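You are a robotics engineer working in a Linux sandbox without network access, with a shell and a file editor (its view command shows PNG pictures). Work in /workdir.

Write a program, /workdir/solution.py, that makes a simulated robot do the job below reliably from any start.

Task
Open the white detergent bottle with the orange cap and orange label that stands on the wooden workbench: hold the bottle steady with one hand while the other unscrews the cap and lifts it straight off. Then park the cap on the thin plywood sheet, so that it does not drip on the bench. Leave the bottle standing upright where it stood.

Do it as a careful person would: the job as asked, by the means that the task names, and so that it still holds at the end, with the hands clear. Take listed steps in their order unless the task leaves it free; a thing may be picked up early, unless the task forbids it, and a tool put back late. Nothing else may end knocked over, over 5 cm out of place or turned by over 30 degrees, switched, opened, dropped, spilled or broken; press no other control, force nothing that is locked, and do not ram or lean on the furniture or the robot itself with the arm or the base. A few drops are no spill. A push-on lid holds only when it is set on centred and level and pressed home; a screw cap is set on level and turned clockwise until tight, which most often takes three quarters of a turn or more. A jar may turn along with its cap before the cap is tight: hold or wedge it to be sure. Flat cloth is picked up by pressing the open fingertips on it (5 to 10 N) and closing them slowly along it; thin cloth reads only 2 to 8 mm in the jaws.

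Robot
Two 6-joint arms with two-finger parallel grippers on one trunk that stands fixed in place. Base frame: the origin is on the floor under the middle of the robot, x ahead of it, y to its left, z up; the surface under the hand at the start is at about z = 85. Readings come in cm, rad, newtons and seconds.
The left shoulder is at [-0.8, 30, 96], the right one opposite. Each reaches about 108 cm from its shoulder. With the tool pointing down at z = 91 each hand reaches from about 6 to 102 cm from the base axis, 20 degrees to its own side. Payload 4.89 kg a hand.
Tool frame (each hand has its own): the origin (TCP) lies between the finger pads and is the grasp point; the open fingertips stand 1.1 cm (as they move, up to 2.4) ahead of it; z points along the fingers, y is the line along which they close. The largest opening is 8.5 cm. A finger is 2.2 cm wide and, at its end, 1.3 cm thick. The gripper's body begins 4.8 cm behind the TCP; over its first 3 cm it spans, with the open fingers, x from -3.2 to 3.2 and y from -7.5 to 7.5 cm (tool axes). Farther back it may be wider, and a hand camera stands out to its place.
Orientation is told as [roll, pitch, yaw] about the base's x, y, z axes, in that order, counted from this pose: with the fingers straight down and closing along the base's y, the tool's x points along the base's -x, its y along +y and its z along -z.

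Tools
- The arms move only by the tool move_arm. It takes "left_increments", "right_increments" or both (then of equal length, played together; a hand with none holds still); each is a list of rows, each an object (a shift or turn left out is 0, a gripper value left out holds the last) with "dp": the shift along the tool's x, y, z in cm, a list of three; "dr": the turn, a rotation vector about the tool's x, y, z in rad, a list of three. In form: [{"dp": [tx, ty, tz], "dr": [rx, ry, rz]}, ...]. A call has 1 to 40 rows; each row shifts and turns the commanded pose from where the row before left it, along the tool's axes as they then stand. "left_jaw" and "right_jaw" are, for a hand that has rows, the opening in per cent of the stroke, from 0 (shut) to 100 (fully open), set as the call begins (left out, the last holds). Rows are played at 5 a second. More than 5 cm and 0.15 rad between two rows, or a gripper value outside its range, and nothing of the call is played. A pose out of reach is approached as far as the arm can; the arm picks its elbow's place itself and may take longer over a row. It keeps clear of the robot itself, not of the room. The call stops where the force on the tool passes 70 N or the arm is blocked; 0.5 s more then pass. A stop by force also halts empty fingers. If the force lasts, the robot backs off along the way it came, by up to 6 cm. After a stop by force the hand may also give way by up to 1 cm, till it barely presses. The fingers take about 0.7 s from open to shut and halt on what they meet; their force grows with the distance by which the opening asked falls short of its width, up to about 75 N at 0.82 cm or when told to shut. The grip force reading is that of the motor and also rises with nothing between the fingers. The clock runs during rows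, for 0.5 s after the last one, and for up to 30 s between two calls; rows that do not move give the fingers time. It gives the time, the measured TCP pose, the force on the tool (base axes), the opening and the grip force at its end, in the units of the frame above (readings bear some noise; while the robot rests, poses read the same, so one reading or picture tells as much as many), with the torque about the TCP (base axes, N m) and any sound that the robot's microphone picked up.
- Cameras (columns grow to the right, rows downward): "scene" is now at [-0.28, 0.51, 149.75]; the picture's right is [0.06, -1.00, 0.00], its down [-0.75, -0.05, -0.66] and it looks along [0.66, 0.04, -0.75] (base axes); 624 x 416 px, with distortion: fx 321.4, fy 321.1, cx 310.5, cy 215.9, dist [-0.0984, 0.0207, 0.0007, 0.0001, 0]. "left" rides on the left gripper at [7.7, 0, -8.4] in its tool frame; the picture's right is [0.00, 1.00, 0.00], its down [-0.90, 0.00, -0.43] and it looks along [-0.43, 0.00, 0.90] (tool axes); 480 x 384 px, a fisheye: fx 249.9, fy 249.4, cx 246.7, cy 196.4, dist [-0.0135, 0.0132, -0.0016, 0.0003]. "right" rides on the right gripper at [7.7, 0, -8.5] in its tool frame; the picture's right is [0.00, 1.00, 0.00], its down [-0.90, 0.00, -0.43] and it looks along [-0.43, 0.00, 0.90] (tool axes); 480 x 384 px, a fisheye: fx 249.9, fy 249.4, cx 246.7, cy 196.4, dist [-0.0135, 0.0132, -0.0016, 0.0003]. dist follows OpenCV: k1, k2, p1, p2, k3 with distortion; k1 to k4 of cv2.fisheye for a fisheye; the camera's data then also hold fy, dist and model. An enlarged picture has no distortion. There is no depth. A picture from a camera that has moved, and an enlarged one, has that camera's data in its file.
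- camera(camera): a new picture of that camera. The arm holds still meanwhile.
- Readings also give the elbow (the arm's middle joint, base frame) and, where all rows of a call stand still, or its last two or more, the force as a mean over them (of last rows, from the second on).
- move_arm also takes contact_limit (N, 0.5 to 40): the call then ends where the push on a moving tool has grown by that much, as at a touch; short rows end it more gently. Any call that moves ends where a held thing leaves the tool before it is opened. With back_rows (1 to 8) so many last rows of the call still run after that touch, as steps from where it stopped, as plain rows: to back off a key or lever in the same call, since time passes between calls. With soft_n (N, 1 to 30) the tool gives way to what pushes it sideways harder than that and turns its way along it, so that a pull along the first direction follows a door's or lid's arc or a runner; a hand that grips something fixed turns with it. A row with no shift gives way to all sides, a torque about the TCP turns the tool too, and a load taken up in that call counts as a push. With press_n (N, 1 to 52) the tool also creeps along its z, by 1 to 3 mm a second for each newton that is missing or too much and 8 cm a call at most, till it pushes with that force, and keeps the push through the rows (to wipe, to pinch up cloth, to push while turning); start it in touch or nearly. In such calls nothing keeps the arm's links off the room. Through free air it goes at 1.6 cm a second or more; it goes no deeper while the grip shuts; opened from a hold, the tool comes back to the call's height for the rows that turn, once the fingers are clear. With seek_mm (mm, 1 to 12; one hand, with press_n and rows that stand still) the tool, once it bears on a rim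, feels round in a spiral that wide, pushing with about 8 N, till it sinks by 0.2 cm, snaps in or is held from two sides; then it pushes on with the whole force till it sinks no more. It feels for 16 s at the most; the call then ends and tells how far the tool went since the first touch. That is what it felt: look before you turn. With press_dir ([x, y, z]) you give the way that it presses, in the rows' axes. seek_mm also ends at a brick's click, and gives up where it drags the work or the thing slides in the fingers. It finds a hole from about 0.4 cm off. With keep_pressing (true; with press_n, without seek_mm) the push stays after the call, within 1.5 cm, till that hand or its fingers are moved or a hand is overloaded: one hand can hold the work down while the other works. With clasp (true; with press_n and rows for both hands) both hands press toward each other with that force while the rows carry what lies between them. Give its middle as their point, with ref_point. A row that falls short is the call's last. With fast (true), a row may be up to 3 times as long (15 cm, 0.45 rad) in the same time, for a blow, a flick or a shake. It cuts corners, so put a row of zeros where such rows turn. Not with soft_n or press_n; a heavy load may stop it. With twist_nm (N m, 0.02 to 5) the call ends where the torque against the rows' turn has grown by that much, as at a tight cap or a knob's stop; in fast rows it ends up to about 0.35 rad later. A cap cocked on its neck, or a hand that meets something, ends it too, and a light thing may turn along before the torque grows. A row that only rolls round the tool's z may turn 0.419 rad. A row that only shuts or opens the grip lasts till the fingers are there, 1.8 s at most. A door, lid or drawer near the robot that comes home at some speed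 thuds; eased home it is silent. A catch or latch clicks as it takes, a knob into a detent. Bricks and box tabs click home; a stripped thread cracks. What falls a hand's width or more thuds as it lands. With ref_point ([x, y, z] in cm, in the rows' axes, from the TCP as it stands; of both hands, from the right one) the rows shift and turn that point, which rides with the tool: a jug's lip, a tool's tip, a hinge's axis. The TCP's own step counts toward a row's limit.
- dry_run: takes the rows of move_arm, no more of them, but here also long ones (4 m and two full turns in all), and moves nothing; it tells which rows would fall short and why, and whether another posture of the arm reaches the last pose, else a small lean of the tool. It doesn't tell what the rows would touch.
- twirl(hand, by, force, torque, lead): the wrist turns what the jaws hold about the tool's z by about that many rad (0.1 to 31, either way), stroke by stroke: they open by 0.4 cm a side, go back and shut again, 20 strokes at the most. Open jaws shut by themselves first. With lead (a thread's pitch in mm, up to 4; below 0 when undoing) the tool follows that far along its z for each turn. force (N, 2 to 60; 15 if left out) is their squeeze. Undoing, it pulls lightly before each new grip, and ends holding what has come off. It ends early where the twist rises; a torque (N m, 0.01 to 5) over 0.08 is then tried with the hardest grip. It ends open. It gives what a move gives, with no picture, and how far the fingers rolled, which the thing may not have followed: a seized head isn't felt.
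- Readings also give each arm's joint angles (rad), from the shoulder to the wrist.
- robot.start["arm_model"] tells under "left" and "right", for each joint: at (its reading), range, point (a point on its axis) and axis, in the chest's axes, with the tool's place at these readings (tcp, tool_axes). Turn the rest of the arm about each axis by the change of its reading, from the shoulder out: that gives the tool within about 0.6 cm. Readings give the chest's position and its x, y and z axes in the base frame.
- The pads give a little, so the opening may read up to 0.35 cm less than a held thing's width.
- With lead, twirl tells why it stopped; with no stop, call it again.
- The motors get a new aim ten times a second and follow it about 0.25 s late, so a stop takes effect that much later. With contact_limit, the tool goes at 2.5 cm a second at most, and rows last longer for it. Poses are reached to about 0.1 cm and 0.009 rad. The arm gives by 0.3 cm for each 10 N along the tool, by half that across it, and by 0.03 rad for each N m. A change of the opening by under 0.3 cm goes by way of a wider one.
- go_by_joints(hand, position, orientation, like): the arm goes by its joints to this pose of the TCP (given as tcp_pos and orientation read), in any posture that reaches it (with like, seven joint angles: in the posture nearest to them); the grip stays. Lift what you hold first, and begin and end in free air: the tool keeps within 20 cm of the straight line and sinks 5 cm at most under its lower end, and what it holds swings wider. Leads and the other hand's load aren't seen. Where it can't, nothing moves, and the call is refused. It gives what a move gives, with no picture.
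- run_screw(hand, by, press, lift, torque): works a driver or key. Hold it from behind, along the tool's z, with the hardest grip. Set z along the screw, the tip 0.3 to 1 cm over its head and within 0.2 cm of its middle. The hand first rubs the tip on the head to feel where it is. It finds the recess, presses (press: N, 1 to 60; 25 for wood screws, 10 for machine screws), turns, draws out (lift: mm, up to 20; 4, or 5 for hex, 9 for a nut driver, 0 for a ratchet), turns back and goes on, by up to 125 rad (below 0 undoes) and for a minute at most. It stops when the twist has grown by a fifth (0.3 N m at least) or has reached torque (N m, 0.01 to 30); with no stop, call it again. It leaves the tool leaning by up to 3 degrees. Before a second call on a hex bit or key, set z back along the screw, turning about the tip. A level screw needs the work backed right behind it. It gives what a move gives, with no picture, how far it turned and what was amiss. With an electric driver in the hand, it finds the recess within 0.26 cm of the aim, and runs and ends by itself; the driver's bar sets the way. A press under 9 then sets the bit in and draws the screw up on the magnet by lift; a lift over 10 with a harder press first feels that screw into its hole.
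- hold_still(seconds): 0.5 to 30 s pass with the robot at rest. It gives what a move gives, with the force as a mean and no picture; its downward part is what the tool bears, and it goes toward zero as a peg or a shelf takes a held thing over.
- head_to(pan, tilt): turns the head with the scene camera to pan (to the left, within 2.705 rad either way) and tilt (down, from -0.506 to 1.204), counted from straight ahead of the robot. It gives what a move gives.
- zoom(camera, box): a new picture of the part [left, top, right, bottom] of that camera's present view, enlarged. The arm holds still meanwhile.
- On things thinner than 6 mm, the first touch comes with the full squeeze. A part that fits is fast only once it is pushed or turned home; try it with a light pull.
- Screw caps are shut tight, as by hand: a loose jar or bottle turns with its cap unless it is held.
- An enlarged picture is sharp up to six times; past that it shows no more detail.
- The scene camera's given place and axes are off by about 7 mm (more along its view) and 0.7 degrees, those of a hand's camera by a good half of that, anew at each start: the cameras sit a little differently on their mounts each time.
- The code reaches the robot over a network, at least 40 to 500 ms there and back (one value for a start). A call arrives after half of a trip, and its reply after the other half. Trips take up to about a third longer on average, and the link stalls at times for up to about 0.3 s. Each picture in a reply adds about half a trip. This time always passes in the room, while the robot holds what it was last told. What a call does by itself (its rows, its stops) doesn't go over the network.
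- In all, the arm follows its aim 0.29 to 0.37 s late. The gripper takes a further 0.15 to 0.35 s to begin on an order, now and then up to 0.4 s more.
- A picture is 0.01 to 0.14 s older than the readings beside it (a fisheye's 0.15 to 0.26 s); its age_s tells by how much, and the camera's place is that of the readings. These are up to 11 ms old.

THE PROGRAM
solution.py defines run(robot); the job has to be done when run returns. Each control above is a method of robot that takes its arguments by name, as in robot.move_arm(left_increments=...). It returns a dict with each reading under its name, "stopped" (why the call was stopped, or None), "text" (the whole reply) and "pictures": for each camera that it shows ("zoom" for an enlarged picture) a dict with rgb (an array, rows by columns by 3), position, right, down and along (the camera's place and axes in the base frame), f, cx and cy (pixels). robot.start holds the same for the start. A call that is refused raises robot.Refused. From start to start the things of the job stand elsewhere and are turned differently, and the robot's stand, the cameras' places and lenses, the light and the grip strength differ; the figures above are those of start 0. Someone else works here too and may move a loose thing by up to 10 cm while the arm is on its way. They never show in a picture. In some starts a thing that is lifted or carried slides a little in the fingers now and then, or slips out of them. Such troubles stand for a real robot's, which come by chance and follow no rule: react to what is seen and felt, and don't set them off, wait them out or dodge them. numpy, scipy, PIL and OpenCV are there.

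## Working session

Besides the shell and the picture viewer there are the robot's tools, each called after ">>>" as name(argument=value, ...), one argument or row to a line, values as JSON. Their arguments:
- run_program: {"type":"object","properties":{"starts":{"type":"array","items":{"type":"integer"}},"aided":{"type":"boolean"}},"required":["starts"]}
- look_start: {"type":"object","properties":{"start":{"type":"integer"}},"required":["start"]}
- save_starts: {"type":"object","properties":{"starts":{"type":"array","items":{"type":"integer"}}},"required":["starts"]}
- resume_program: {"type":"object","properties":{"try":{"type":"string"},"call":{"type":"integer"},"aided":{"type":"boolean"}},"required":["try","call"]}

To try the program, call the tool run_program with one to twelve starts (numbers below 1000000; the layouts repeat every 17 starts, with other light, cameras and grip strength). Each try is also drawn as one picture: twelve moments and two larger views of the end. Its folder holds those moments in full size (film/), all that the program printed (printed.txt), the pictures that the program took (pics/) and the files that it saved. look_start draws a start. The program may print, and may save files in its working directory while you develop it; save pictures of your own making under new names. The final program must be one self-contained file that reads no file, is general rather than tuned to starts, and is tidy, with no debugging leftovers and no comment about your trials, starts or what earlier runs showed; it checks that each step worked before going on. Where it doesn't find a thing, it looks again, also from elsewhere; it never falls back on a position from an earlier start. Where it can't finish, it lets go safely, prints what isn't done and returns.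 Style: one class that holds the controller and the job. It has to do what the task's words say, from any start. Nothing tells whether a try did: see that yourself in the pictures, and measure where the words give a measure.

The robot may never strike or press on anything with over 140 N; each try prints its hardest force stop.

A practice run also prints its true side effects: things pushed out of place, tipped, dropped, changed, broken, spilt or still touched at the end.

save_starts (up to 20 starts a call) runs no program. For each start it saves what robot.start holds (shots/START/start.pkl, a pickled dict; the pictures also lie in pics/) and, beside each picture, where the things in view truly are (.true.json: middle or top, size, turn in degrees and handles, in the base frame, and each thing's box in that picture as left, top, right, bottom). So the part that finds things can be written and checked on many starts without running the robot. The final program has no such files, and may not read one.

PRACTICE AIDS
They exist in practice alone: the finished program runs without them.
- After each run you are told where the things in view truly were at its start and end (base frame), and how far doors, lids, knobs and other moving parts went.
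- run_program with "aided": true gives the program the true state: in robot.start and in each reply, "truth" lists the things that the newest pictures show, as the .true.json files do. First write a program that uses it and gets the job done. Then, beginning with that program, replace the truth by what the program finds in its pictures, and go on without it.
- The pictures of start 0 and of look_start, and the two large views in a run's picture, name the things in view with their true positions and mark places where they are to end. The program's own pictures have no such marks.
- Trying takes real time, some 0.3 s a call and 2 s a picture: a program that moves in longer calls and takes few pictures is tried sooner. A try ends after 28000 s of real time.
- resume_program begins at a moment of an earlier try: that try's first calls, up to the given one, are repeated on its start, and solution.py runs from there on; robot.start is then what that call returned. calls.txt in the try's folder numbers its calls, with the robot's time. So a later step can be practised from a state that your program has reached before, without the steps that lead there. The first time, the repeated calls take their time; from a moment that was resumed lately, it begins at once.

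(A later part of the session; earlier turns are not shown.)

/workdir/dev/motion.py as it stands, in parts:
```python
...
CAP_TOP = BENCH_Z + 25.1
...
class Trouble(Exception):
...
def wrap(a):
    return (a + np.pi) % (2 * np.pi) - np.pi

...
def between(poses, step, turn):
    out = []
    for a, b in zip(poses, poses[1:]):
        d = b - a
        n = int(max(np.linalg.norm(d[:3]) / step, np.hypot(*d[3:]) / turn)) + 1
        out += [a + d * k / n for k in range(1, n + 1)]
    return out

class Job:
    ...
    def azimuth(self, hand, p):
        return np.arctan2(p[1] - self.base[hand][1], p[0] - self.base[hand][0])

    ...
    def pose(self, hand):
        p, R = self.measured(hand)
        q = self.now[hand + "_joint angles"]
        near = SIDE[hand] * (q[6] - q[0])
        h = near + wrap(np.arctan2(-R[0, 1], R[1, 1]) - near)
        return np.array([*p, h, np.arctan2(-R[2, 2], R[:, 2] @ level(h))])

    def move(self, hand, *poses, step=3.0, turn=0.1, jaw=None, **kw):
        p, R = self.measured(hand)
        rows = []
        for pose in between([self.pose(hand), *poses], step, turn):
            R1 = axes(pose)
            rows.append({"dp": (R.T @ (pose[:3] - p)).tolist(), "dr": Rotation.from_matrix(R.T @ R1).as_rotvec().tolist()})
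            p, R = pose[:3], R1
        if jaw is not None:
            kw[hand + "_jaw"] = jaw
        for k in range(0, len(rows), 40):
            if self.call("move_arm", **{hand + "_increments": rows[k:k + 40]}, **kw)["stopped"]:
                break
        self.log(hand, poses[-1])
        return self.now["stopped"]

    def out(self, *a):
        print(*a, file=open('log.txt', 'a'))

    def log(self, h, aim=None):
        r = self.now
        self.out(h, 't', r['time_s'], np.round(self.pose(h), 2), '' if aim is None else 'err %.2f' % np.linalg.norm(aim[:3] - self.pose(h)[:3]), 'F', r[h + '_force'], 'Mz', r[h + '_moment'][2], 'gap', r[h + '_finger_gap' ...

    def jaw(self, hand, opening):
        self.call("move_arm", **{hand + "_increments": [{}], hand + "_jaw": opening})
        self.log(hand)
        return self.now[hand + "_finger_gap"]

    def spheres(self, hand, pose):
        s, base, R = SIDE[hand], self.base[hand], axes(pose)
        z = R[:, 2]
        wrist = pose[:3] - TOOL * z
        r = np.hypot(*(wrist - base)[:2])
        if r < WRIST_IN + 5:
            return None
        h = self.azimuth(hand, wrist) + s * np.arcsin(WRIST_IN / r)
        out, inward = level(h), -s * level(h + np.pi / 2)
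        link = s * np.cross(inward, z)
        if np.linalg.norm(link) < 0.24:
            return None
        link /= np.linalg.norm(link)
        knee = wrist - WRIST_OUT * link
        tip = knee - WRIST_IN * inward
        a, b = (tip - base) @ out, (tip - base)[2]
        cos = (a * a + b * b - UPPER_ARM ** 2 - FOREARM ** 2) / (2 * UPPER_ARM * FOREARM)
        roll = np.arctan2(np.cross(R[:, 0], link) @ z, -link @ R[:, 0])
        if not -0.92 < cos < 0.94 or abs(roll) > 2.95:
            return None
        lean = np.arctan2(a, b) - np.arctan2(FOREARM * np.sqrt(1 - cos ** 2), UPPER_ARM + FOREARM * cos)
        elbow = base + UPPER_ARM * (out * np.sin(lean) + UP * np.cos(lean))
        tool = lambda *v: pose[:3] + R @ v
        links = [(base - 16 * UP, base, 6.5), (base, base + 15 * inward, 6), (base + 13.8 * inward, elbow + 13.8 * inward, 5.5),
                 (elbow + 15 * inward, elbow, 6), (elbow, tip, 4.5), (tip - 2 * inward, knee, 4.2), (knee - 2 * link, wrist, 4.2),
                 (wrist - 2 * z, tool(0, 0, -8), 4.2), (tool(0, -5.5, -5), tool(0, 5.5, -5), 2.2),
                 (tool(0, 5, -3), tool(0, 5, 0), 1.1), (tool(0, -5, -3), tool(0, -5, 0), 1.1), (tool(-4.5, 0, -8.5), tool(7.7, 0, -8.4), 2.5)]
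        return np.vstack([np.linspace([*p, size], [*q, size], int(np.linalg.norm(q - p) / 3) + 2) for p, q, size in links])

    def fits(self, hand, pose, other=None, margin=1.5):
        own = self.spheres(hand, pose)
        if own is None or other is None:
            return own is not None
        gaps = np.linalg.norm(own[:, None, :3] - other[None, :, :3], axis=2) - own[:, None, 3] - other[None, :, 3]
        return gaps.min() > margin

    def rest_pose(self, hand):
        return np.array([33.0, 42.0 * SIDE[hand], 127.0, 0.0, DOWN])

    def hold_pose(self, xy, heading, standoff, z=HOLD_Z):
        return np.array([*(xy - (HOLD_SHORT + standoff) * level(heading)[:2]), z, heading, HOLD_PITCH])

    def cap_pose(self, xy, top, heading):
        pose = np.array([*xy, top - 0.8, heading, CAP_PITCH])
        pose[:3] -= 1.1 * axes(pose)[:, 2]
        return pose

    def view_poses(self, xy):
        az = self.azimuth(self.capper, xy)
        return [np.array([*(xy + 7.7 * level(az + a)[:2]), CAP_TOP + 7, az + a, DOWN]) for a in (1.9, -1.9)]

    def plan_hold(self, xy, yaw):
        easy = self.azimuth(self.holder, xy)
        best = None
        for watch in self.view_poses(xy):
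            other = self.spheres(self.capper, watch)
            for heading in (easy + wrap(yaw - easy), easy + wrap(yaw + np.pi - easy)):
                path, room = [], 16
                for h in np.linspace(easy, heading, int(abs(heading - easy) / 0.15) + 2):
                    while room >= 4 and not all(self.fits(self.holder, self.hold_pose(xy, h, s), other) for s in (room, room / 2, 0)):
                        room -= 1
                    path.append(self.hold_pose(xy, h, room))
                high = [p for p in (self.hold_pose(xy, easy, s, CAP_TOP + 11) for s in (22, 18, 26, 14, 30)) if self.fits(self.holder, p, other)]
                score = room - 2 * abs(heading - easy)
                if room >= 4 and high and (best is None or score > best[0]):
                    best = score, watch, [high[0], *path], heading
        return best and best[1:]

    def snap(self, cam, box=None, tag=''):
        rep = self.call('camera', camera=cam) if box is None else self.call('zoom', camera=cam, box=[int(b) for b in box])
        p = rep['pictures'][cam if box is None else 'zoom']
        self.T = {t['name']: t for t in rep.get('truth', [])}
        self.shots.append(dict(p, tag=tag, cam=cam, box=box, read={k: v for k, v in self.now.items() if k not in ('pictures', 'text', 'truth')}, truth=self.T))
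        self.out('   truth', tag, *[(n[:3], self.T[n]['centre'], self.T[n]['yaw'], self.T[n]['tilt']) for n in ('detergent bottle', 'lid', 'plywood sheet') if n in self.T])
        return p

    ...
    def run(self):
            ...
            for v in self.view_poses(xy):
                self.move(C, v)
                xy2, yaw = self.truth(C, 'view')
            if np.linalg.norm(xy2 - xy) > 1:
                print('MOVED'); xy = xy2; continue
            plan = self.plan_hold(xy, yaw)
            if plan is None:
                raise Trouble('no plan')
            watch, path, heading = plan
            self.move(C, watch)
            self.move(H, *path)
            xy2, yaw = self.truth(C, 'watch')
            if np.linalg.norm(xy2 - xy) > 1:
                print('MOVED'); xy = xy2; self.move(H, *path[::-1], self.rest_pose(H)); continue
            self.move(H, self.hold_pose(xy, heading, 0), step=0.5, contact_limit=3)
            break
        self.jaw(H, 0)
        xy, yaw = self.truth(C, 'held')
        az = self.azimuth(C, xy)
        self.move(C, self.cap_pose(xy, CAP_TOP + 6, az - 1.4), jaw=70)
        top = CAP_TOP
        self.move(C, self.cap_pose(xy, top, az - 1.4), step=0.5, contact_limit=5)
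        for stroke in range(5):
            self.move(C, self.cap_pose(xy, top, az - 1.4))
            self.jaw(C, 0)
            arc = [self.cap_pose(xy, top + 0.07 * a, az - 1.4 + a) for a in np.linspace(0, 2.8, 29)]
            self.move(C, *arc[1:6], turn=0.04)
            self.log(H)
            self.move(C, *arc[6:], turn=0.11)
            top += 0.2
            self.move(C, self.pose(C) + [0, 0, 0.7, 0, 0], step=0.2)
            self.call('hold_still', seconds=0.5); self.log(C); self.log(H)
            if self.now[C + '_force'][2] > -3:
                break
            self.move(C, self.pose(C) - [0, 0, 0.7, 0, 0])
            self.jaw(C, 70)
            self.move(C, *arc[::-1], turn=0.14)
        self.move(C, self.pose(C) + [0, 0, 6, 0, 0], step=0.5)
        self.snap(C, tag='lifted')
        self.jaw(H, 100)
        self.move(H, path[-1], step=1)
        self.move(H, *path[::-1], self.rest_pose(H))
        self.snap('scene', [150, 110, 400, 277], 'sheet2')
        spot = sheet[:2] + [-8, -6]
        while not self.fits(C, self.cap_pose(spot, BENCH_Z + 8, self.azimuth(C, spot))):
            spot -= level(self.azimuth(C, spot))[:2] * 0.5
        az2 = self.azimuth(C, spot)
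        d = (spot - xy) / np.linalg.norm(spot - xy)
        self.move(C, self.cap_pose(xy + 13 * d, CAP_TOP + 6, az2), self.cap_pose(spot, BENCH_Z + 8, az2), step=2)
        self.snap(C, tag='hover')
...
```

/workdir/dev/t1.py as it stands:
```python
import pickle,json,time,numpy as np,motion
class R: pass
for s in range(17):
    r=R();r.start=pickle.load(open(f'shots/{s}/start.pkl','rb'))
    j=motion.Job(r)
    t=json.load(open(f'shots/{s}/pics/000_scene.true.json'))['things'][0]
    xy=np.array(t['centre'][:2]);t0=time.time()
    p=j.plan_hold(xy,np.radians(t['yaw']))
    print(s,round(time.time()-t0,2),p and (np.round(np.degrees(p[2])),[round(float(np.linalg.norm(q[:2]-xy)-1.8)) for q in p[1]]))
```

```bash
cd /workdir; python3 - <<'E'
s=open('dev/motion.py').read()
old=s[s.index("                path, room = [], 16"):s.index("        return best and best[1:]")]
new='''                path, room = [], 16
                for h in np.linspace(easy, heading, int(abs(heading - easy) / 0.12) + 2):
                    least = 2.5 + 5 * abs(np.sin(h - heading))
                    while room >= least and not all(self.fits(self.holder, self.hold_pose(xy, h, s), other) for s in (room, room / 2, 0)):
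                        room -= 0.5
                    if room < least:
                        break
                    path.append(self.hold_pose(xy, h, room))
                else:
                    high = [p for p in (self.hold_pose(xy, easy, s, CAP_TOP + 11) for s in (22, 18, 26, 14, 30)) if self.fits(self.holder, p, other)]
                    score = room - 2 * abs(heading - easy)
                    if high and (best is None or score > best[0]):
                        best = score, watch, [high[0], *path], heading
'''
s=s.replace(old,new)
s=s.replace("margin=1.5","margin=3.8").replace("for a in (1.9, -1.9)","for a in (-1.9, 1.9)").replace("step=3.0, turn=0.1,","step=3.0, turn=0.13,")
s=s.replace('''        self.log(hand, poses[-1])
''','''        self.log(hand, poses[-1])
        if not self.now["stopped"] and np.linalg.norm(self.pose(hand)[:3] - poses[-1][:3]) > 1.5:
            raise Trouble("short")
''')
open('dev/motion.py','w').write(s)
E
cp dev/motion.py solution.py; cd dev; python3 t1.py
```

```text
0 0.23 (np.float64(-65.0), [22, 16, 16, 16])
1 0.21 (np.float64(-49.0), [22, 16, 16])
2 0.25 (np.float64(5.0), [22, 16, 16, 16, 16, 16, 16, 16, 16, 16])
3 0.15 (np.float64(-23.0), [22, 16, 16, 16, 16, 16, 16])
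4 0.3 (np.float64(-49.0), [22, 16, 16])
5 0.23 (np.float64(-46.0), [22, 16, 16])
6 0.36 (np.float64(24.0), [22, 16, 16, 16, 16, 16, 16, 16, 10, 7, 5, 4, 5, 4, 4])
7 0.23 (np.float64(-90.0), [22, 16, 16, 16, 16, 16, 16, 16])
8 0.19 (np.float64(-34.0), [22, 16, 16, 16, 16])
9 0.37 (np.float64(22.0), [22, 16, 16, 16, 16, 16, 16, 16, 16, 16, 14, 14, 14])
10 0.18 (np.float64(-65.0), [22, 16, 16, 16])
11 0.18 (np.float64(-14.0), [22, 16, 16, 16, 16, 16, 16])
12 0.3 (np.float64(16.0), [18, 15, 15, 14, 14, 14, 14, 14, 14, 15])
13 0.2 (np.float64(-81.0), [22, 16, 16, 16, 16, 16, 16])
14 0.32 (np.float64(-19.0), [22, 16, 16, 16, 16, 11, 6, 4, 3])
15 0.24 (np.float64(-55.0), [22, 16, 16])
16 0.4 (np.float64(7.0), [22, 16, 16, 16, 16, 16, 16, 16, 13, 9, 7, 6])
```

>>> run_program(
  starts=[6,14,2],
  aided=true,
)

```text
start 6: the program ran to its end; ended at 90 s after 39 calls; force stops 0; side effects: detergent/cap is still touched; picture: runs/008_start6/film.png
truly, at the start (base frame, cm): detergent bottle middle [50.1, -30.1, 97.4], turned -156.0 degrees; lid middle [50.1, -30.1, 108.9], turned -156.0 degrees; plywood sheet middle [86.3, 10.7, 85.1], turned -74.0 degrees
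truly, at the end (base frame, cm): detergent bottle middle [50.1, -30.0, 97.4], turned -156.0 degrees; lid middle [50.0, -30.1, 115.9], turned 165.0 degrees; plywood sheet middle [86.3, 10.7, 85.1], turned -74.0 degrees
truly, parts that move: arm power switch slides from 0 (shut) to 14 (open) mm: 0 at the start, 0 to 0 on the way, 0 at the end
TROUBLE short

start 14: the program ran to its end; ended at 97 s after 43 calls; force stops 0; side effects: detergent is still touched; detergent/cap is still touched; picture: runs/008_start14/film.png
truly, at the start (base frame, cm): detergent bottle middle [51.9, -46.1, 97.4], turned 161.0 degrees; lid middle [51.9, -46.1, 108.9], turned 161.0 degrees; plywood sheet middle [91.3, 10.6, 85.1], turned -74.0 degrees
truly, at the end (base frame, cm): detergent bottle middle [51.9, -46.1, 97.4], turned 161.0 degrees; lid middle [51.8, -46.0, 114.1], turned 105.0 degrees; plywood sheet middle [91.3, 10.6, 85.1], turned -74.0 degrees; turn dial middle [82.3, -72.5, 89.3], turned to 0.0 degrees (shut -70.0, open 70.0); claw finger middle [90.9, -66.0, 122.7], slid to 0.0 (shut 0.0, open 1.7)
truly, parts that move: claw finger slides from 0 (shut) to 17 (open) mm: 0 at the start, 0 to 0 on the way, 0 at the end; wrist link turns from -90 (shut) to 90 (open) degrees: 0 at the start, 0 to 0 on the way, 0 at the end; forearm link turns from -75 (shut) to 105 (open) degrees: -0 at the start, -0 to -0 on the way, -0 at the end; arm power switch slides from 0 (shut) to 14 (open) mm: 0 at the start, 0 to 0 on the way, 0 at the end; curl key slides from 0 (shut) to 2 (open) mm: -0 at the start, -0 to -0 on the way, -0 at the end; home key slides from 0 (shut) to 2 (open) mm: -0 at the start, -0 to -0 on the way, -0 at the end; grip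 key slides from 0 (shut) to 2 (open) mm: -0 at the start, -0 to -0 on the way, -0 at the end; turn dial turns from -70 (shut) to 70 (open) degrees: 0 at the start, 0 to 0 on the way, 0 at the end
TROUBLE short

start 2: the program ran to its end; ended at 135 s after 48 calls; force stops 0; side effects: none; picture: runs/008_start2/film.png
truly, at the start (base frame, cm): detergent bottle middle [72.0, -27.9, 97.4], turned -175.0 degrees; lid middle [72.0, -27.9, 108.9], turned -175.0 degrees; plywood sheet middle [96.3, 10.6, 85.1], turned -74.0 degrees
truly, at the end (base frame, cm): detergent bottle middle [72.0, -27.9, 97.4], turned -175.0 degrees; lid middle [88.3, 4.6, 86.5], turned 84.0 degrees; plywood sheet middle [96.3, 10.6, 85.1], turned -74.0 degrees
truly, parts that move: claw finger slides from 0 (shut) to 17 (open) mm: 0 at the start, 0 to 0 on the way, 0 at the end; wrist link turns from -90 (shut) to 90 (open) degrees: 0 at the start, 0 to 0 on the way, 0 at the end; forearm link turns from -75 (shut) to 105 (open) degrees: -0 at the start, -0 to -0 on the way, -0 at the end; upper arm link turns from -90 (shut) to 90 (open) degrees: -0 at the start, -0 to -0 on the way, -0 at the end; wire cutters handle turns from 0 (shut) to 22 (open) degrees: -0 at the start, -0 to -0 on the way, -0 at the end
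```

```bash
cd /workdir; cut -c1-190 runs/008_start6/log.txt
```

```text
left t 4.2 [ 32.98  41.94 127.     0.     1.57] err 0.06 F [1.1, 0.1, -0.1] Mz 0.03 gap 8.53 0.0 stop None 
right t 5.5 [ 33.06 -41.81 127.16   0.     1.57] err 0.26 F [0.4, -0.5, 0.2] Mz -0.01 gap 8.53 0.1 stop None 
   truth scene ('det', [50.1, -30.1, 97.4], -156.0, 0) ('lid', [50.1, -30.1, 108.9], -156.0, 0) ('ply', [86.3, 10.7, 85.1], -74.0, 0)
   truth sheet ('det', [50.1, -30.1, 97.4], -156.0, 0) ('lid', [50.1, -30.1, 108.9], -156.0, 0) ('ply', [86.3, 10.7, 85.1], -74.0, 0)
right t 10.4 [ 49.46 -38.   117.07  -1.63   1.57] err 0.26 F [0.5, 1.0, -0.1] Mz 0.01 gap 8.53 0.1 stop None 
   truth view ('det', [50.1, -30.1, 97.4], -156.0, 0) ('lid', [50.1, -30.1, 108.9], -156.0, 0) ('ply', [86.3, 10.7, 85.1], -74.0, 0)
right t 17.3 [ 45.94 -23.7  117.06   2.16   1.57] err 0.15 F [-0.5, 0.1, 0.4] Mz 0.02 gap 8.53 0.0 stop None 
   truth view ('det', [50.1, -30.1, 97.4], -156.0, 0) ('lid', [50.1, -30.1, 108.9], -156.0, 0) ('ply', [86.3, 10.7, 85.1], -74.0, 0)
right t 18.7 [ 45.8  -23.71 117.06   2.16   1.57] err 0.04 F [-0.6, 1.0, -0.7] Mz 0.0 gap 8.53 0.2 stop None 
left t 28.7 [ 44.5  -32.71  97.55   0.42   0.35] err 0.17 F [0.4, 0.6, -0.5] Mz 0.02 gap 8.53 0.0 stop None 
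   truth watch ('det', [50.1, -30.1, 97.4], -156.0, 0) ('lid', [50.1, -30.1, 108.9], -156.0, 0) ('ply', [86.3, 10.7, 85.1], -74.0, 0)
left t 31.3 [ 48.27 -30.81  97.49   0.42   0.35] err 0.19 F [0.1, -0.4, -0.6] Mz -0.05 gap 8.53 0.0 stop None 
left t 33.6 [ 48.26 -30.84  97.51   0.42   0.35]  F [0.0, -0.5, 0.6] Mz -0.01 gap 6.12 64.5 stop None 
   truth held ('det', [50.1, -30.0, 97.4], -156.0, 0) ('lid', [50.1, -30.0, 109.0], -156.0, 0) ('ply', [86.3, 10.7, 85.1], -74.0, 0)
right t 39.6 [ 49.98 -29.64 116.41  -1.14   1.22] err 0.09 F [0.5, -0.5, 0.5] Mz 0.03 gap 5.92 0.0 stop None 
right t 43.0 [ 49.93 -29.6  110.2   -1.14   1.22] err 0.15 F [0.6, -0.6, 0.1] Mz -0.05 gap 5.92 0.1 stop None 
right t 44.0 [ 49.91 -29.74 110.37  -1.13   1.23] err 0.09 F [-0.4, -0.2, 0.4] Mz 0.02 gap 5.92 0.0 stop None 
right t 46.2 [ 49.91 -29.72 110.35  -1.13   1.23]  F [0.7, 0.3, 0.9] Mz -0.01 gap 3.94 64.2 stop None 
right t 49.9 [ 49.86 -29.67 110.37  -0.64   1.22] err 0.12 F [-0.2, -0.4, 0.5] Mz -0.08 gap 3.94 64.0 stop None 
left t 49.9 [ 48.3  -30.76  97.52   0.43   0.35]  F [0.5, 1.6, 0.8] Mz 0.15 gap 6.12 64.3 stop None 
right t 55.3 [ 49.99 -30.48 110.55   1.67   1.22] err 0.18 F [0.0, 4.1, 0.6] Mz -0.04 gap 3.94 63.7 stop None 
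right t 56.9 [ 50.05 -30.4  110.89   1.67   1.22] err 0.37 F [-1.0, 2.9, -11.5] Mz 0.02 gap 3.94 64.0 stop None 
right t 57.9 [ 50.06 -30.4  110.91   1.67   1.22]  F [-0.7, 2.2, -11.6] Mz 0.01 gap 3.94 63.9 stop None 
left t 57.9 [ 48.3  -30.85  97.89   0.42   0.34]  F [0.0, -2.0, 6.9] Mz -0.01 gap 6.12 64.5 stop None 
right t 58.9 [ 50.1  -30.36 110.55   1.67   1.22] err 0.34 F [0.5, 2.4, -3.6] Mz 0.03 gap 3.94 64.3 stop None 
right t 60.2 [ 50.09 -30.36 110.55   1.67   1.22]  F [0.3, -0.1, -0.6] Mz 0.02 gap 6.02 0.1 stop None 
right t 66.8 [ 49.93 -29.76 110.26  -1.13   1.22] err 0.13 F [0.4, 0.0, -0.3] Mz -0.03 gap 6.0 0.0 stop None 
right t 67.8 [ 49.9  -29.59 110.56  -1.13   1.22] err 0.08 F [0.7, -0.1, -0.1] Mz 0.02 gap 6.03 0.1 stop None 
right t 69.5 [ 49.9  -29.59 110.58  -1.13   1.22]  F [0.2, -0.6, 0.3] Mz 0.02 gap 3.91 65.4 stop None 
right t 73.3 [ 49.82 -29.74 110.61  -0.64   1.22] err 0.06 F [-3.7, 0.3, 4.0] Mz -0.05 gap 3.91 65.5 stop None 
left t 73.3 [ 48.32 -30.79  97.5    0.42   0.35]  F [1.1, -0.1, -0.2] Mz 0.03 gap 6.12 64.7 stop None 
right t 78.6 [ 50.13 -30.47 110.7    1.67   1.22] err 0.10 F [1.1, 1.9, -0.4] Mz -0.01 gap 3.91 65.8 stop None 
right t 80.2 [ 50.16 -30.5  111.34   1.66   1.22] err 0.07 F [0.0, 0.8, -0.3] Mz -0.02 gap 3.91 65.3 stop None 
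right t 81.3 [ 50.16 -30.5  111.34   1.66   1.22]  F [-0.1, 0.9, -0.8] Mz 0.01 gap 3.91 65.3 stop None 
left t 81.3 [ 48.28 -30.79  97.49   0.42   0.35]  F [1.2, -0.6, -1.3] Mz -0.04 gap 6.12 64.2 stop None 
right t 84.6 [ 50.1  -30.54 117.35   1.66   1.22] err 0.07 F [0.3, 0.3, -0.4] Mz -0.02 gap 3.91 65.9 stop None 
   truth lifted ('det', [50.1, -30.0, 97.4], -156.0, 0) ('lid', [50.0, -30.1, 115.9], 165.0, 0) ('ply', [86.3, 10.7, 85.1], -74.0, 0)
left t 86.1 [ 48.28 -30.78  97.49   0.42   0.35]  F [0.8, 0.6, -0.7] Mz 0.01 gap 8.5 0.1 stop None 
left t 87.8 [ 44.87 -32.48  97.49   0.42   0.35] err 0.56 F [0.8, 0.6, 0.4] Mz -0.01 gap 8.5 0.1 stop None 
left t 89.8 [ 44.88 -32.48  97.48   0.42   0.35] err 80.99 F [0.6, 0.1, 0.0] Mz -0.01 gap 8.5 0.0 stop None 
```

View /workdir/runs/008_start2/film.png

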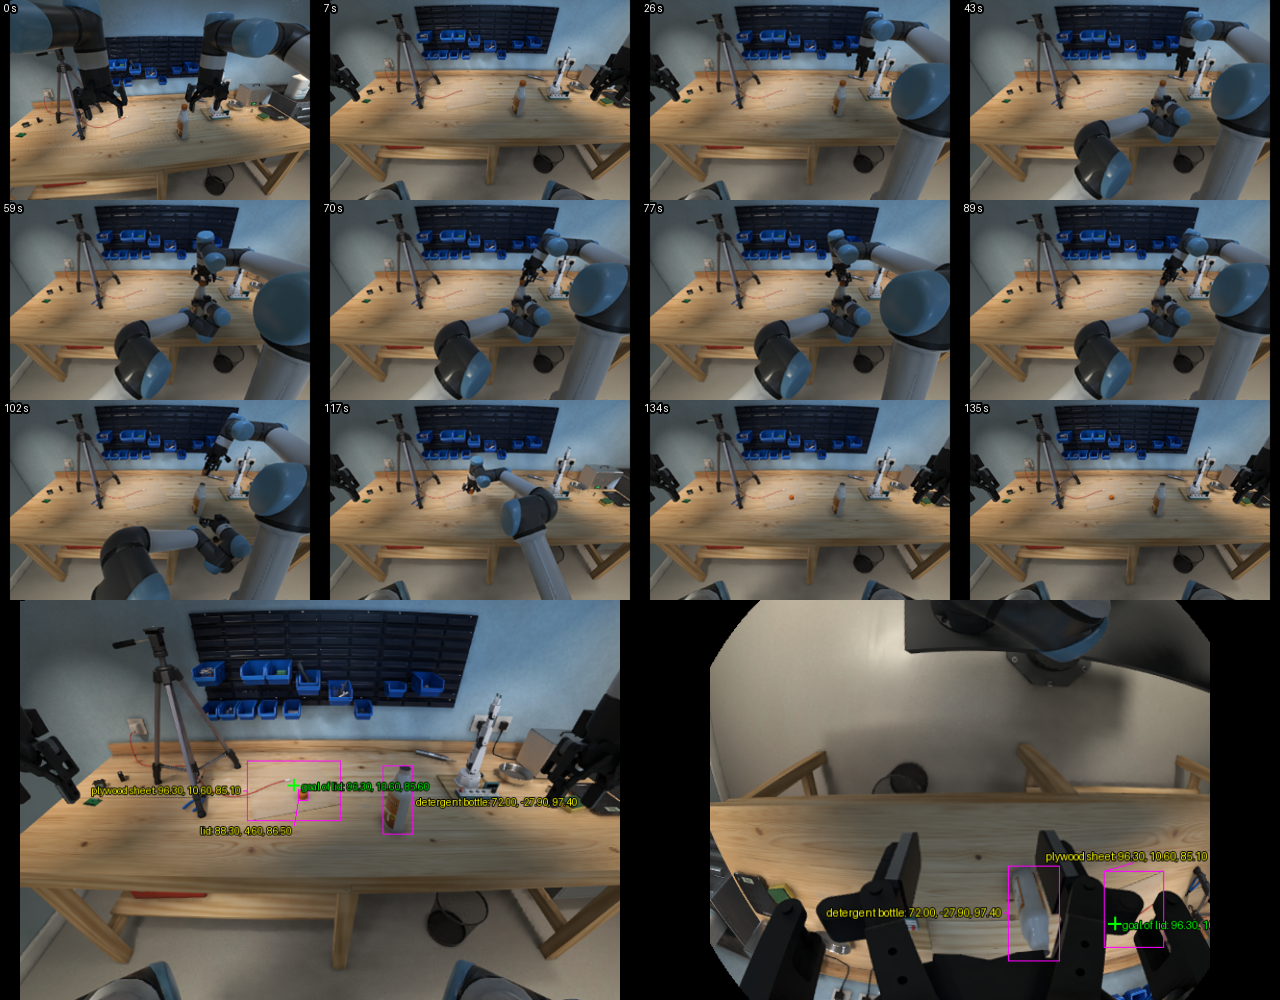

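```bash
cd /workdir; tail -16 runs/008_start2/log.txt | cut -c1-170; tail -8 runs/008_start14/log.txt | cut -c1-200
```

```text
right t 95.4 [ 71.97 -28.44 117.33   1.61   1.22] err 0.08 F [-0.2, 0.2, 0.7] Mz -0.01 gap 3.95 88.1 stop None 
   truth lifted ('det', [72.0, -27.9, 97.4], -175.0, 0) ('lid', [72.0, -28.0, 115.9], 147.0, 0) ('ply', [96.3, 10.6, 85.1], -74.0, 0)
left t 97.5 [ 7.034e+01 -2.802e+01  9.758e+01  9.000e-02  3.500e-01]  F [-0.4, 0.4, 0.9] Mz 0.01 gap 8.48 0.0 stop None 
left t 101.8 [ 5.436e+01 -2.940e+01  9.744e+01  8.000e-02  3.500e-01] err 0.12 F [0.6, -1.2, 0.0] Mz -0.02 gap 8.48 0.2 stop None 
left t 110.4 [ 32.76  41.85 127.08   0.     1.57] err 0.29 F [-0.4, -0.3, -0.1] Mz 0.0 gap 8.48 0.0 stop None 
   truth sheet2 ('det', [72.0, -27.9, 97.4], -175.0, 0) ('lid', [72.0, -28.0, 115.9], 146.0, 0) ('ply', [96.3, 10.6, 85.1], -74.0, 0)
right t 116.9 [88.01  4.63 93.27  0.52  1.22] err 0.22 F [-0.4, -0.2, -0.7] Mz 0.0 gap 3.95 88.7 stop None 
   truth hover ('det', [72.0, -27.9, 97.4], -175.0, 0) ('lid', [88.4, 4.8, 91.8], 84.0, 0) ('ply', [96.3, 10.6, 85.1], -74.0, 0)
right t 122.8 [87.93  4.39 87.95  0.52  1.22] err 1.22 F [0.0, 0.0, 1.0] Mz -0.02 gap 3.95 88.9 stop stopped in row 24 (right hand): the force on the tool changed by as m
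   truth down ('det', [72.0, -27.9, 97.4], -175.0, 0) ('lid', [88.3, 4.6, 86.5], 84.0, 0) ('ply', [96.3, 10.6, 85.1], -74.0, 0)
right t 124.9 [87.93  4.39 87.95  0.52  1.23]  F [0.0, -1.0, -1.2] Mz 0.02 gap 5.98 0.1 stop None 
right t 127.0 [87.93  4.46 93.24  0.52  1.22] err 0.06 F [-0.9, 1.0, 0.8] Mz -0.02 gap 5.98 0.0 stop None 
   truth parked ('det', [72.0, -27.9, 97.4], -175.0, 0) ('lid', [88.3, 4.6, 86.5], 84.0, 0) ('ply', [96.3, 10.6, 85.1], -74.0, 0)
right t 134.1 [ 32.73 -41.97 126.75   0.     1.56] err 0.37 F [-0.4, -0.3, 0.2] Mz 0.03 gap 5.98 0.1 stop None 
   truth end ('det', [72.0, -27.9, 97.4], -175.0, 0) ('lid', [88.3, 4.6, 86.5], 84.0, 0) ('ply', [96.3, 10.6, 85.1], -74.0, 0)
   truth sheet3 ('det', [72.0, -27.9, 97.4], -175.0, 0) ('lid', [88.3, 4.6, 86.5], 84.0, 0) ('ply', [96.3, 10.6, 85.1], -74.0, 0)
right t 84.3 [ 51.84 -45.79 110.78  -1.48   1.22]  F [-0.5, 0.3, 0.5] Mz 0.01 gap 3.97 71.0 stop None 
right t 88.0 [ 51.74 -45.73 110.81  -0.99   1.22] err 0.08 F [-1.2, -1.8, 1.5] Mz -0.04 gap 3.97 71.0 stop None 
left t 88.0 [ 50.24 -45.49  97.51  -0.33   0.35]  F [1.7, 1.7, -0.6] Mz 0.06 gap 6.15 71.6 stop None 
right t 91.6 [ 51.51 -46.09 110.87   0.28   1.22] err 0.48 F [0.2, -1.7, 3.3] Mz -0.04 gap 3.97 70.8 stop None 
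right t 93.1 [ 51.45 -46.04 111.26   0.28   1.22] err 0.32 F [0.5, -0.5, 0.4] Mz 0.02 gap 3.97 71.6 stop None 
right t 94.2 [ 51.46 -46.05 111.28   0.28   1.22]  F [0.2, -0.7, 0.0] Mz 0.03 gap 3.97 71.5 stop None 
left t 94.2 [ 50.2  -45.52  97.5   -0.33   0.34]  F [-0.2, 0.3, 0.3] Mz 0.0 gap 6.15 71.4 stop None 
right t 97.2 [ 51.44 -46.08 115.73   0.28   1.22] err 1.55 F [-0.5, 0.2, -0.9] Mz 0.03 gap 3.97 71.6 stop None 
```

```bash
cd /workdir; python3 - <<'E'
s=open('dev/motion.py').read()
old=s[s.index("    def plan_hold"):s.index("    def snap")]
new='''    def route(self, xy, heading, beside):
        other = self.spheres(self.capper, beside)
        easy = self.azimuth(self.holder, xy)
        path, room = [], 16
        for h in np.linspace(easy, heading, int(abs(heading - easy) / 0.12) + 2):
            least = 2.5 + 5 * abs(np.sin(h - heading))
            while room >= least and not all(self.fits(self.holder, self.hold_pose(xy, h, s), other) for s in (room, room / 2, 0)):
                room -= 0.5
            if room < least:
                return 0, None
            path.append(self.hold_pose(xy, h, room))
        for s in (22, 18, 26, 14, 30):
            high = self.hold_pose(xy, easy, s, CAP_TOP + 11)
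            if all(self.fits(self.holder, p, other) for p in between([path[0], high], 6, 1)):
                return room, [high, *path]
        return 0, None

    def stroke_range(self, xy, other):
        az = self.azimuth(self.capper, xy)
        best, run = [], []
        for h in az + np.arange(-2.2, 2.21, 0.1):
            good = all(self.fits(self.capper, self.cap_pose(xy, CAP_TOP + dz, h), other) for dz in (0, 7))
            run = (run + [h])[-29:] if good else []
            if len(run) > len(best) or (run and len(run) == len(best) and abs(np.mean(run) - az) < abs(np.mean(best) - az)):
                best = run
        return (best[0], best[-1]) if len(best) > 10 else None

    def plan_hold(self, xy, yaw):
        easy = self.azimuth(self.holder, xy)
        best = None
        for heading in (easy + wrap(yaw - easy), easy + wrap(yaw + np.pi - easy)):
            holding = self.spheres(self.holder, self.hold_pose(xy, heading, 0))
            stroke = None if holding is None else self.stroke_range(xy, holding)
            if stroke is None:
                continue
            ins = [(*self.route(xy, heading, v), v) for v in self.view_poses(xy)[::-1]]
            outs = [(*self.route(xy, heading, v), v) for v in (self.cap_pose(xy, CAP_TOP + 7, h) for h in np.linspace(*stroke[::-1], 4))]
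            way_in, way_out = (max(ways, key=lambda w: min(w[0], 12)) for ways in (ins, outs))
            score = min(way_in[0], way_out[0]) - 2 * abs(heading - easy)
            if way_in[1] and way_out[1] and (best is None or score > best[0]):
                best = score, heading, stroke, way_in[1:], way_out[1:]
        return best and best[1:]

'''
s=s.replace(old,new)
s=s.replace("margin=3.8","margin=1.5").replace("base, 6.5), (base, base + 15 * inward, 6), (base + 13.8 * inward, elbow + 13.8 * inward, 5.5)","base, 7.5), (base, base + 15 * inward, 7.2), (base + 13.8 * inward, elbow + 13.8 * inward, 6.7)")
s=s.replace("(elbow + 15 * inward, elbow, 6), (elbow, tip, 4.5), (tip - 2 * inward, knee, 4.2), (knee - 2 * link, wrist, 4.2)","(elbow + 15 * inward, elbow, 7), (elbow, tip, 5.5), (tip - 2 * inward, knee, 5.3), (knee - 2 * link, wrist, 5.3)")
s=s.replace("(wrist - 2 * z, tool(0, 0, -8), 4.2)","(wrist - 2 * z, tool(0, 0, -16), 5.3), (tool(0, 0, -16), tool(0, 0, -8), 4.2)")
s=s.replace("watch, path, heading = plan","heading, (lo, hi), (path, watch), (path_out, wait) = plan")
s=s.replace("az - 1.4 + a) for a in np.linspace(0, 2.8, 29)","lo + a) for a in np.arange(0, hi - lo + 0.01, 0.1)").replace("az - 1.4","lo").replace("top += 0.2","top += 0.07 * (hi - lo)").replace("range(5)","range(8)")
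s=s.replace('''        self.jaw(H, 100)
        self.move(H, path[-1], step=1)
        self.move(H, *path[::-1], self.rest_pose(H))''','''        self.move(C, *[self.cap_pose(xy, CAP_TOP + 7, h) for h in np.linspace(hi, wait[3], 10)])
        self.jaw(H, 100)
        self.move(H, path_out[-1], step=1)
        self.move(H, *path_out[::-1], self.rest_pose(H))''')
s=s.replace("    def out(self, *a):\n","    def out(self, *a):\n        np.set_printoptions(suppress=True)\n")
open('dev/motion.py','w').write(s)
E
cp dev/motion.py solution.py; cd dev; cat > t1.py <<'E'
import pickle,json,time,numpy as np,motion
class R: pass
for s in range(17):
    r=R();r.start=pickle.load(open(f'shots/{s}/start.pkl','rb'))
    j=motion.Job(r)
    t=json.load(open(f'shots/{s}/pics/000_scene.true.json'))['things'][0]
    xy=np.array(t['centre'][:2]);t0=time.time()
    p=j.plan_hold(xy,np.radians(t['yaw']))
    f=lambda P:[round(float(np.linalg.norm(q[:2]-xy)-1.8)) for q in (P[0],P[1],P[-1])]
    print(s,round(time.time()-t0,2),*(p and (np.round(np.degrees(p[0])),np.round(p[1],2),f(p[2][0]),p[2][1][3].round(2),f(p[3][0]),p[3][1][3].round(2)) or ['none']))
E
python3 t1.py
```

```text
0 0.36 -65.0 [-1.12  1.68] [22, 16, 16] 2.18 [22, 16, 16] 1.68
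1 0.32 -49.0 [-1.06  1.74] [22, 16, 16] 2.24 [22, 16, 16] 1.74
2 0.36 5.0 [-1.19  1.61] [22, 16, 16] 2.11 [22, 16, 16] 1.61
3 0.45 -23.0 [-1.2  1.6] [22, 16, 16] 2.1 [22, 16, 16] 1.6
4 0.34 -49.0 [-1.22  1.58] [22, 16, 16] 2.08 [22, 16, 16] 1.58
5 0.33 -46.0 [-0.8  2. ] [22, 16, 16] 2.5 [22, 16, 16] 2.0
6 0.79 24.0 [-1.14  1.66] [22, 16, 4] 2.16 [22, 16, 5] -1.14
7 0.49 -90.0 [-1.24  1.56] [22, 16, 16] 2.06 [22, 16, 16] 1.56
8 0.39 -34.0 [-1.03  1.77] [22, 16, 16] 2.27 [22, 16, 16] 1.77
9 0.75 22.0 [-0.94  1.86] [22, 16, 14] 2.36 [22, 16, 14] -0.01
10 0.35 -65.0 [-1.17  1.63] [22, 16, 16] 2.13 [22, 16, 16] 1.63
11 0.46 -14.0 [-0.76  2.04] [22, 16, 16] 2.54 [22, 16, 16] 2.04
12 1.43 16.0 [-0.67  2.13] [18, 15, 15] 2.63 [18, 15, 15] 2.13
13 0.44 -81.0 [-1.27  1.53] [22, 16, 16] 2.03 [22, 16, 16] 1.53
14 0.46 -19.0 [-2.29  0.01] [22, 16, 3] 1.81 [22, 16, 4] -1.52
15 0.21 -55.0 [-1.04  1.76] [22, 16, 16] 2.26 [22, 16, 16] 1.76
16 0.55 7.0 [-1.07  1.73] [22, 16, 6] 2.23 [22, 16, 6] -1.07
```

>>> run_program(
  starts=[14,6,16,9,12,13,1,3,4,5,7,8],
  aided=true,
)

```text
start 14: the program ran to its end; ended at 163 s after 62 calls; force stops 0; side effects: none; picture: runs/009_start14/film.png
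truly, at the start (base frame, cm): detergent bottle middle [51.9, -46.1, 97.4], turned 161.0 degrees; lid middle [51.9, -46.1, 108.9], turned 161.0 degrees; plywood sheet middle [91.3, 10.6, 85.1], turned -74.0 degrees
truly, at the end (base frame, cm): detergent bottle middle [51.9, -46.1, 97.4], turned 161.0 degrees; lid middle [70.4, -17.8, 86.2], turned -122.0 degrees; plywood sheet middle [91.3, 10.6, 85.1], turned -74.0 degrees
truly, parts that move: claw finger slides from 0 (shut) to 17 (open) mm: 0 at the start, 0 to 0 on the way, 0 at the end; wrist link turns from -90 (shut) to 90 (open) degrees: 0 at the start, 0 to 0 on the way, 0 at the end; forearm link turns from -75 (shut) to 105 (open) degrees: -0 at the start, -0 to -0 on the way, -0 at the end; arm power switch slides from 0 (shut) to 14 (open) mm: 0 at the start, 0 to 0 on the way, 0 at the end; curl key slides from 0 (shut) to 2 (open) mm: -0 at the start, -0 to -0 on the way, -0 at the end; home key slides from 0 (shut) to 2 (open) mm: -0 at the start, -0 to -0 on the way, -0 at the end; grip key slides from 0 (shut) to 2 (open) mm: -0 at the start, -0 to -0 on the way, -0 at the end; turn dial turns from -70 (shut) to 70 (open) degrees: 0 at the start, 0 to 0 on the way, 0 at the end

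start 6: the program ran to its end; ended at 135 s after 51 calls; force stops 0; side effects: none; picture: runs/009_start6/film.png
truly, at the start (base frame, cm): detergent bottle middle [50.1, -30.1, 97.4], turned -156.0 degrees; lid middle [50.1, -30.1, 108.9], turned -156.0 degrees; plywood sheet middle [86.3, 10.7, 85.1], turned -74.0 degrees
truly, at the end (base frame, cm): detergent bottle middle [50.1, -30.0, 97.4], turned -156.0 degrees; lid middle [53.2, 16.8, 86.2], turned -119.0 degrees; plywood sheet middle [86.3, 10.7, 85.1], turned -74.0 degrees
truly, parts that move: arm power switch slides from 0 (shut) to 14 (open) mm: 0 at the start, 0 to 0 on the way, 0 at the end; wire cutters handle turns from 0 (shut) to 22 (open) degrees: -0 at the start, -0 to -0 on the way, -0 at the end

start 16: the program ran to its end; ended at 135 s after 49 calls; force stops 0; side effects: none; picture: runs/009_start16/film.png
truly, at the start (base frame, cm): detergent bottle middle [49.7, -27.1, 97.4], turned -173.0 degrees; lid middle [49.7, -27.1, 108.9], turned -173.0 degrees; plywood sheet middle [91.3, 15.7, 85.1], turned -74.0 degrees
truly, at the end (base frame, cm): detergent bottle middle [49.7, -27.1, 97.4], turned -173.0 degrees; lid middle [83.4, 9.6, 86.5], turned 83.0 degrees; plywood sheet middle [91.3, 15.7, 85.1], turned -74.0 degrees
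truly, parts that move: wire cutters handle turns from 0 (shut) to 22 (open) degrees: -0 at the start, -0 to -0 on the way, -0 at the end

start 9: the program ran to its end; ended at 114 s after 38 calls; force stops 0; side effects: detergent/cap is still touched; picture: runs/009_start9/film.png
truly, at the start (base frame, cm): detergent bottle middle [54.2, -18.0, 97.4], turned 22.0 degrees; lid middle [54.2, -18.0, 108.9], turned 22.0 degrees; plywood sheet middle [91.3, 15.7, 85.1], turned -74.0 degrees
truly, at the end (base frame, cm): detergent bottle middle [54.3, -17.9, 97.4], turned 22.0 degrees; lid middle [54.1, -18.0, 115.8], turned -126.0 degrees; plywood sheet middle [91.3, 15.7, 85.1], turned -74.0 degrees
TROUBLE short

start 12: the program ran to its end; ended at 123 s after 49 calls; force stops 0; side effects: none; picture: runs/009_start12/film.png
truly, at the start (base frame, cm): detergent bottle middle [56.5, 3.1, 97.4], turned -164.0 degrees; lid middle [56.5, 3.1, 108.9], turned -164.0 degrees; plywood sheet middle [86.3, 15.6, 85.1], turned -74.0 degrees
truly, at the end (base frame, cm): detergent bottle middle [56.5, 3.1, 97.4], turned -164.0 degrees; lid middle [78.3, 9.5, 86.5], turned 69.0 degrees; plywood sheet middle [86.3, 15.6, 85.1], turned -74.0 degrees
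truly, parts that move: wire cutters handle turns from 0 (shut) to 22 (open) degrees: -0 at the start, -0 to -0 on the way, -0 at the end

start 13: the program ran to its end; ended at 133 s after 49 calls; force stops 0; side effects: none; picture: runs/009_start13/film.png
truly, at the start (base frame, cm): detergent bottle middle [74.5, -32.7, 97.4], turned -81.0 degrees; lid middle [74.5, -32.7, 108.9], turned -81.0 degrees; plywood sheet middle [96.3, 15.6, 85.1], turned -74.0 degrees
truly, at the end (base frame, cm): detergent bottle middle [74.6, -32.7, 97.4], turned -81.0 degrees; lid middle [88.0, 9.6, 86.5], turned -174.0 degrees; plywood sheet middle [96.3, 15.6, 85.1], turned -74.0 degrees
truly, parts that move: claw finger slides from 0 (shut) to 17 (open) mm: 0 at the start, 0 to 0 on the way, 0 at the end; wrist link turns from -90 (shut) to 90 (open) degrees: 0 at the start, 0 to 0 on the way, 0 at the end; forearm link turns from -75 (shut) to 105 (open) degrees: -0 at the start, -0 to -0 on the way, -0 at the end; upper arm link turns from -90 (shut) to 90 (open) degrees: -0 at the start, -0 to -0 on the way, -0 at the end; arm turntable turns from -135 (shut) to 135 (open) degrees: -0 at the start, -0 to -0 on the way, -0 at the end; turn dial turns from -70 (shut) to 70 (open) degrees: 0 at the start, 0 to 0 on the way, 0 at the end; arm power switch slides from 0 (shut) to 14 (open) mm: 0 at the start, 0 to 0 on the way, 0 at the end; curl key slides from 0 (shut) to 2 (open) mm: -0 at the start, -0 to -0 on the way, -0 at the end

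start 1: the program ran to its end; ended at 123 s after 49 calls; force stops 0; side effects: none; picture: runs/009_start1/film.png
truly, at the start (base frame, cm): detergent bottle middle [62.5, -22.2, 97.4], turned 131.0 degrees; lid middle [62.5, -22.2, 108.9], turned 131.0 degrees; plywood sheet middle [91.3, 10.6, 85.1], turned -74.0 degrees
truly, at the end (base frame, cm): detergent bottle middle [62.5, -22.2, 97.4], turned 132.0 degrees; lid middle [83.4, 4.5, 86.5], turned 25.0 degrees; plywood sheet middle [91.3, 10.6, 85.1], turned -74.0 degrees
truly, parts that move: wire cutters handle turns from 0 (shut) to 22 (open) degrees: -0 at the start, -0 to -0 on the way, -0 at the end

start 3: the program ran to its end; ended at 153 s after 52 calls; force stops 0; side effects: none; picture: runs/009_start3/film.png
truly, at the start (base frame, cm): detergent bottle middle [64.3, -30.2, 97.4], turned 157.0 degrees; lid middle [64.3, -30.2, 108.9], turned 157.0 degrees; plywood sheet middle [86.3, 20.7, 85.1], turned -74.0 degrees
truly, at the end (base frame, cm): detergent bottle middle [64.3, -30.2, 97.4], turned 157.0 degrees; lid middle [62.6, -17.4, 86.2], turned -160.0 degrees; plywood sheet middle [86.3, 20.7, 85.1], turned -74.0 degrees
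truly, parts that move: claw finger slides from 0 (shut) to 17 (open) mm: 0 at the start, 0 to 0 on the way, 0 at the end; wrist link turns from -90 (shut) to 90 (open) degrees: 0 at the start, 0 to 0 on the way, 0 at the end; forearm link turns from -75 (shut) to 105 (open) degrees: -0 at the start, -0 to -0 on the way, -0 at the end; upper arm link turns from -90 (shut) to 90 (open) degrees: -0 at the start, -0 to -0 on the way, -0 at the end; arm turntable turns from -135 (shut) to 135 (open) degrees: -0 at the start, -0 to -0 on the way, -0 at the end; turn dial turns from -70 (shut) to 70 (open) degrees: 0 at the start, 0 to 0 on the way, 0 at the end; arm power switch slides from 0 (shut) to 14 (open) mm: 0 at the start, 0 to 0 on the way, 0 at the end; curl key slides from 0 (shut) to 2 (open) mm: -0 at the start, -0 to -0 on the way, -0 at the end

start 4: the program ran to its end; ended at 130 s after 49 calls; force stops 0; side effects: none; picture: runs/009_start4/film.png
truly, at the start (base frame, cm): detergent bottle middle [74.9, -29.4, 97.4], turned 131.0 degrees; lid middle [74.9, -29.4, 108.9], turned 131.0 degrees; plywood sheet middle [96.3, 15.7, 85.1], turned -74.0 degrees
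truly, at the end (base frame, cm): detergent bottle middle [74.9, -29.4, 97.4], turned 131.0 degrees; lid middle [88.3, 9.8, 86.5], turned 33.0 degrees; plywood sheet middle [96.3, 15.7, 85.1], turned -74.0 degrees
truly, parts that move: claw finger slides from 0 (shut) to 17 (open) mm: 0 at the start, 0 to 0 on the way, 0 at the end; wrist link turns from -90 (shut) to 90 (open) degrees: 0 at the start, 0 to 0 on the way, 0 at the end; forearm link turns from -75 (shut) to 105 (open) degrees: -0 at the start, -0 to -0 on the way, -0 at the end; upper arm link turns from -90 (shut) to 90 (open) degrees: -0 at the start, -0 to -0 on the way, -0 at the end; arm turntable turns from -135 (shut) to 135 (open) degrees: -0 at the start, -0 to -0 on the way, -0 at the end; turn dial turns from -70 (shut) to 70 (open) degrees: 0 at the start, 0 to 0 on the way, 0 at the end; arm power switch slides from 0 (shut) to 14 (open) mm: 0 at the start, 0 to 0 on the way, 0 at the end; wire cutters handle turns from 0 (shut) to 22 (open) degrees: -0 at the start, -0 to -0 on the way, -0 at the end

start 5: the program ran to its end; ended at 121 s after 49 calls; force stops 0; side effects: none; picture: runs/009_start5/film.png
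truly, at the start (base frame, cm): detergent bottle middle [51.1, -11.2, 97.4], turned -46.0 degrees; lid middle [51.1, -11.2, 108.9], turned -46.0 degrees; plywood sheet middle [91.3, 10.6, 85.1], turned -74.0 degrees
truly, at the end (base frame, cm): detergent bottle middle [51.1, -11.3, 97.4], turned -47.0 degrees; lid middle [83.3, 4.4, 86.5], turned -169.0 degrees; plywood sheet middle [91.3, 10.6, 85.1], turned -74.0 degrees
truly, parts that move: wire cutters handle turns from 0 (shut) to 22 (open) degrees: -0 at the start, -0 to -0 on the way, -0 at the end

start 7: the program ran to its end; ended at 125 s after 49 calls; force stops 0; side effects: none; picture: runs/009_start7/film.png
truly, at the start (base frame, cm): detergent bottle middle [64.9, -32.4, 97.4], turned 90.0 degrees; lid middle [64.9, -32.4, 108.9], turned 90.0 degrees; plywood sheet middle [91.3, 15.7, 85.1], turned -74.0 degrees
truly, at the end (base frame, cm): detergent bottle middle [65.0, -32.4, 97.4], turned 91.0 degrees; lid middle [83.2, 9.7, 86.5], turned -2.0 degrees; plywood sheet middle [91.3, 15.7, 85.1], turned -74.0 degrees
truly, parts that move: claw finger slides from 0 (shut) to 17 (open) mm: 0 at the start, 0 to 0 on the way, 0 at the end; wrist link turns from -90 (shut) to 90 (open) degrees: 0 at the start, 0 to 0 on the way, 0 at the end; forearm link turns from -75 (shut) to 105 (open) degrees: -0 at the start, -0 to -0 on the way, -0 at the end; upper arm link turns from -90 (shut) to 90 (open) degrees: -0 at the start, -0 to -0 on the way, -0 at the end; arm turntable turns from -135 (shut) to 135 (open) degrees: -0 at the start, -0 to -0 on the way, -0 at the end; turn dial turns from -70 (shut) to 70 (open) degrees: 0 at the start, 0 to 0 on the way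, 0 at the end; arm power switch slides from 0 (shut) to 14 (open) mm: 0 at the start, 0 to 0 on the way, 0 at the end; curl key slides from 0 (shut) to 2 (open) mm: -0 at the start, -0 to -0 on the way, -0 at the end

start 8: the program ran to its end; ended at 122 s after 49 calls; force stops 0; side effects: none; picture: runs/009_start8/film.png
truly, at the start (base frame, cm): detergent bottle middle [57.0, -22.0, 97.4], turned 146.0 degrees; lid middle [57.0, -22.0, 108.9], turned 146.0 degrees; plywood sheet middle [96.3, 10.7, 85.1], turned -74.0 degrees
truly, at the end (base frame, cm): detergent bottle middle [57.0, -22.0, 97.4], turned 147.0 degrees; lid middle [88.9, 4.7, 86.5], turned 33.0 degrees; plywood sheet middle [96.3, 10.7, 85.1], turned -74.0 degrees
truly, parts that move: wire cutters handle turns from 0 (shut) to 22 (open) degrees: -0 at the start, -0 to -0 on the way, -0 at the end
```

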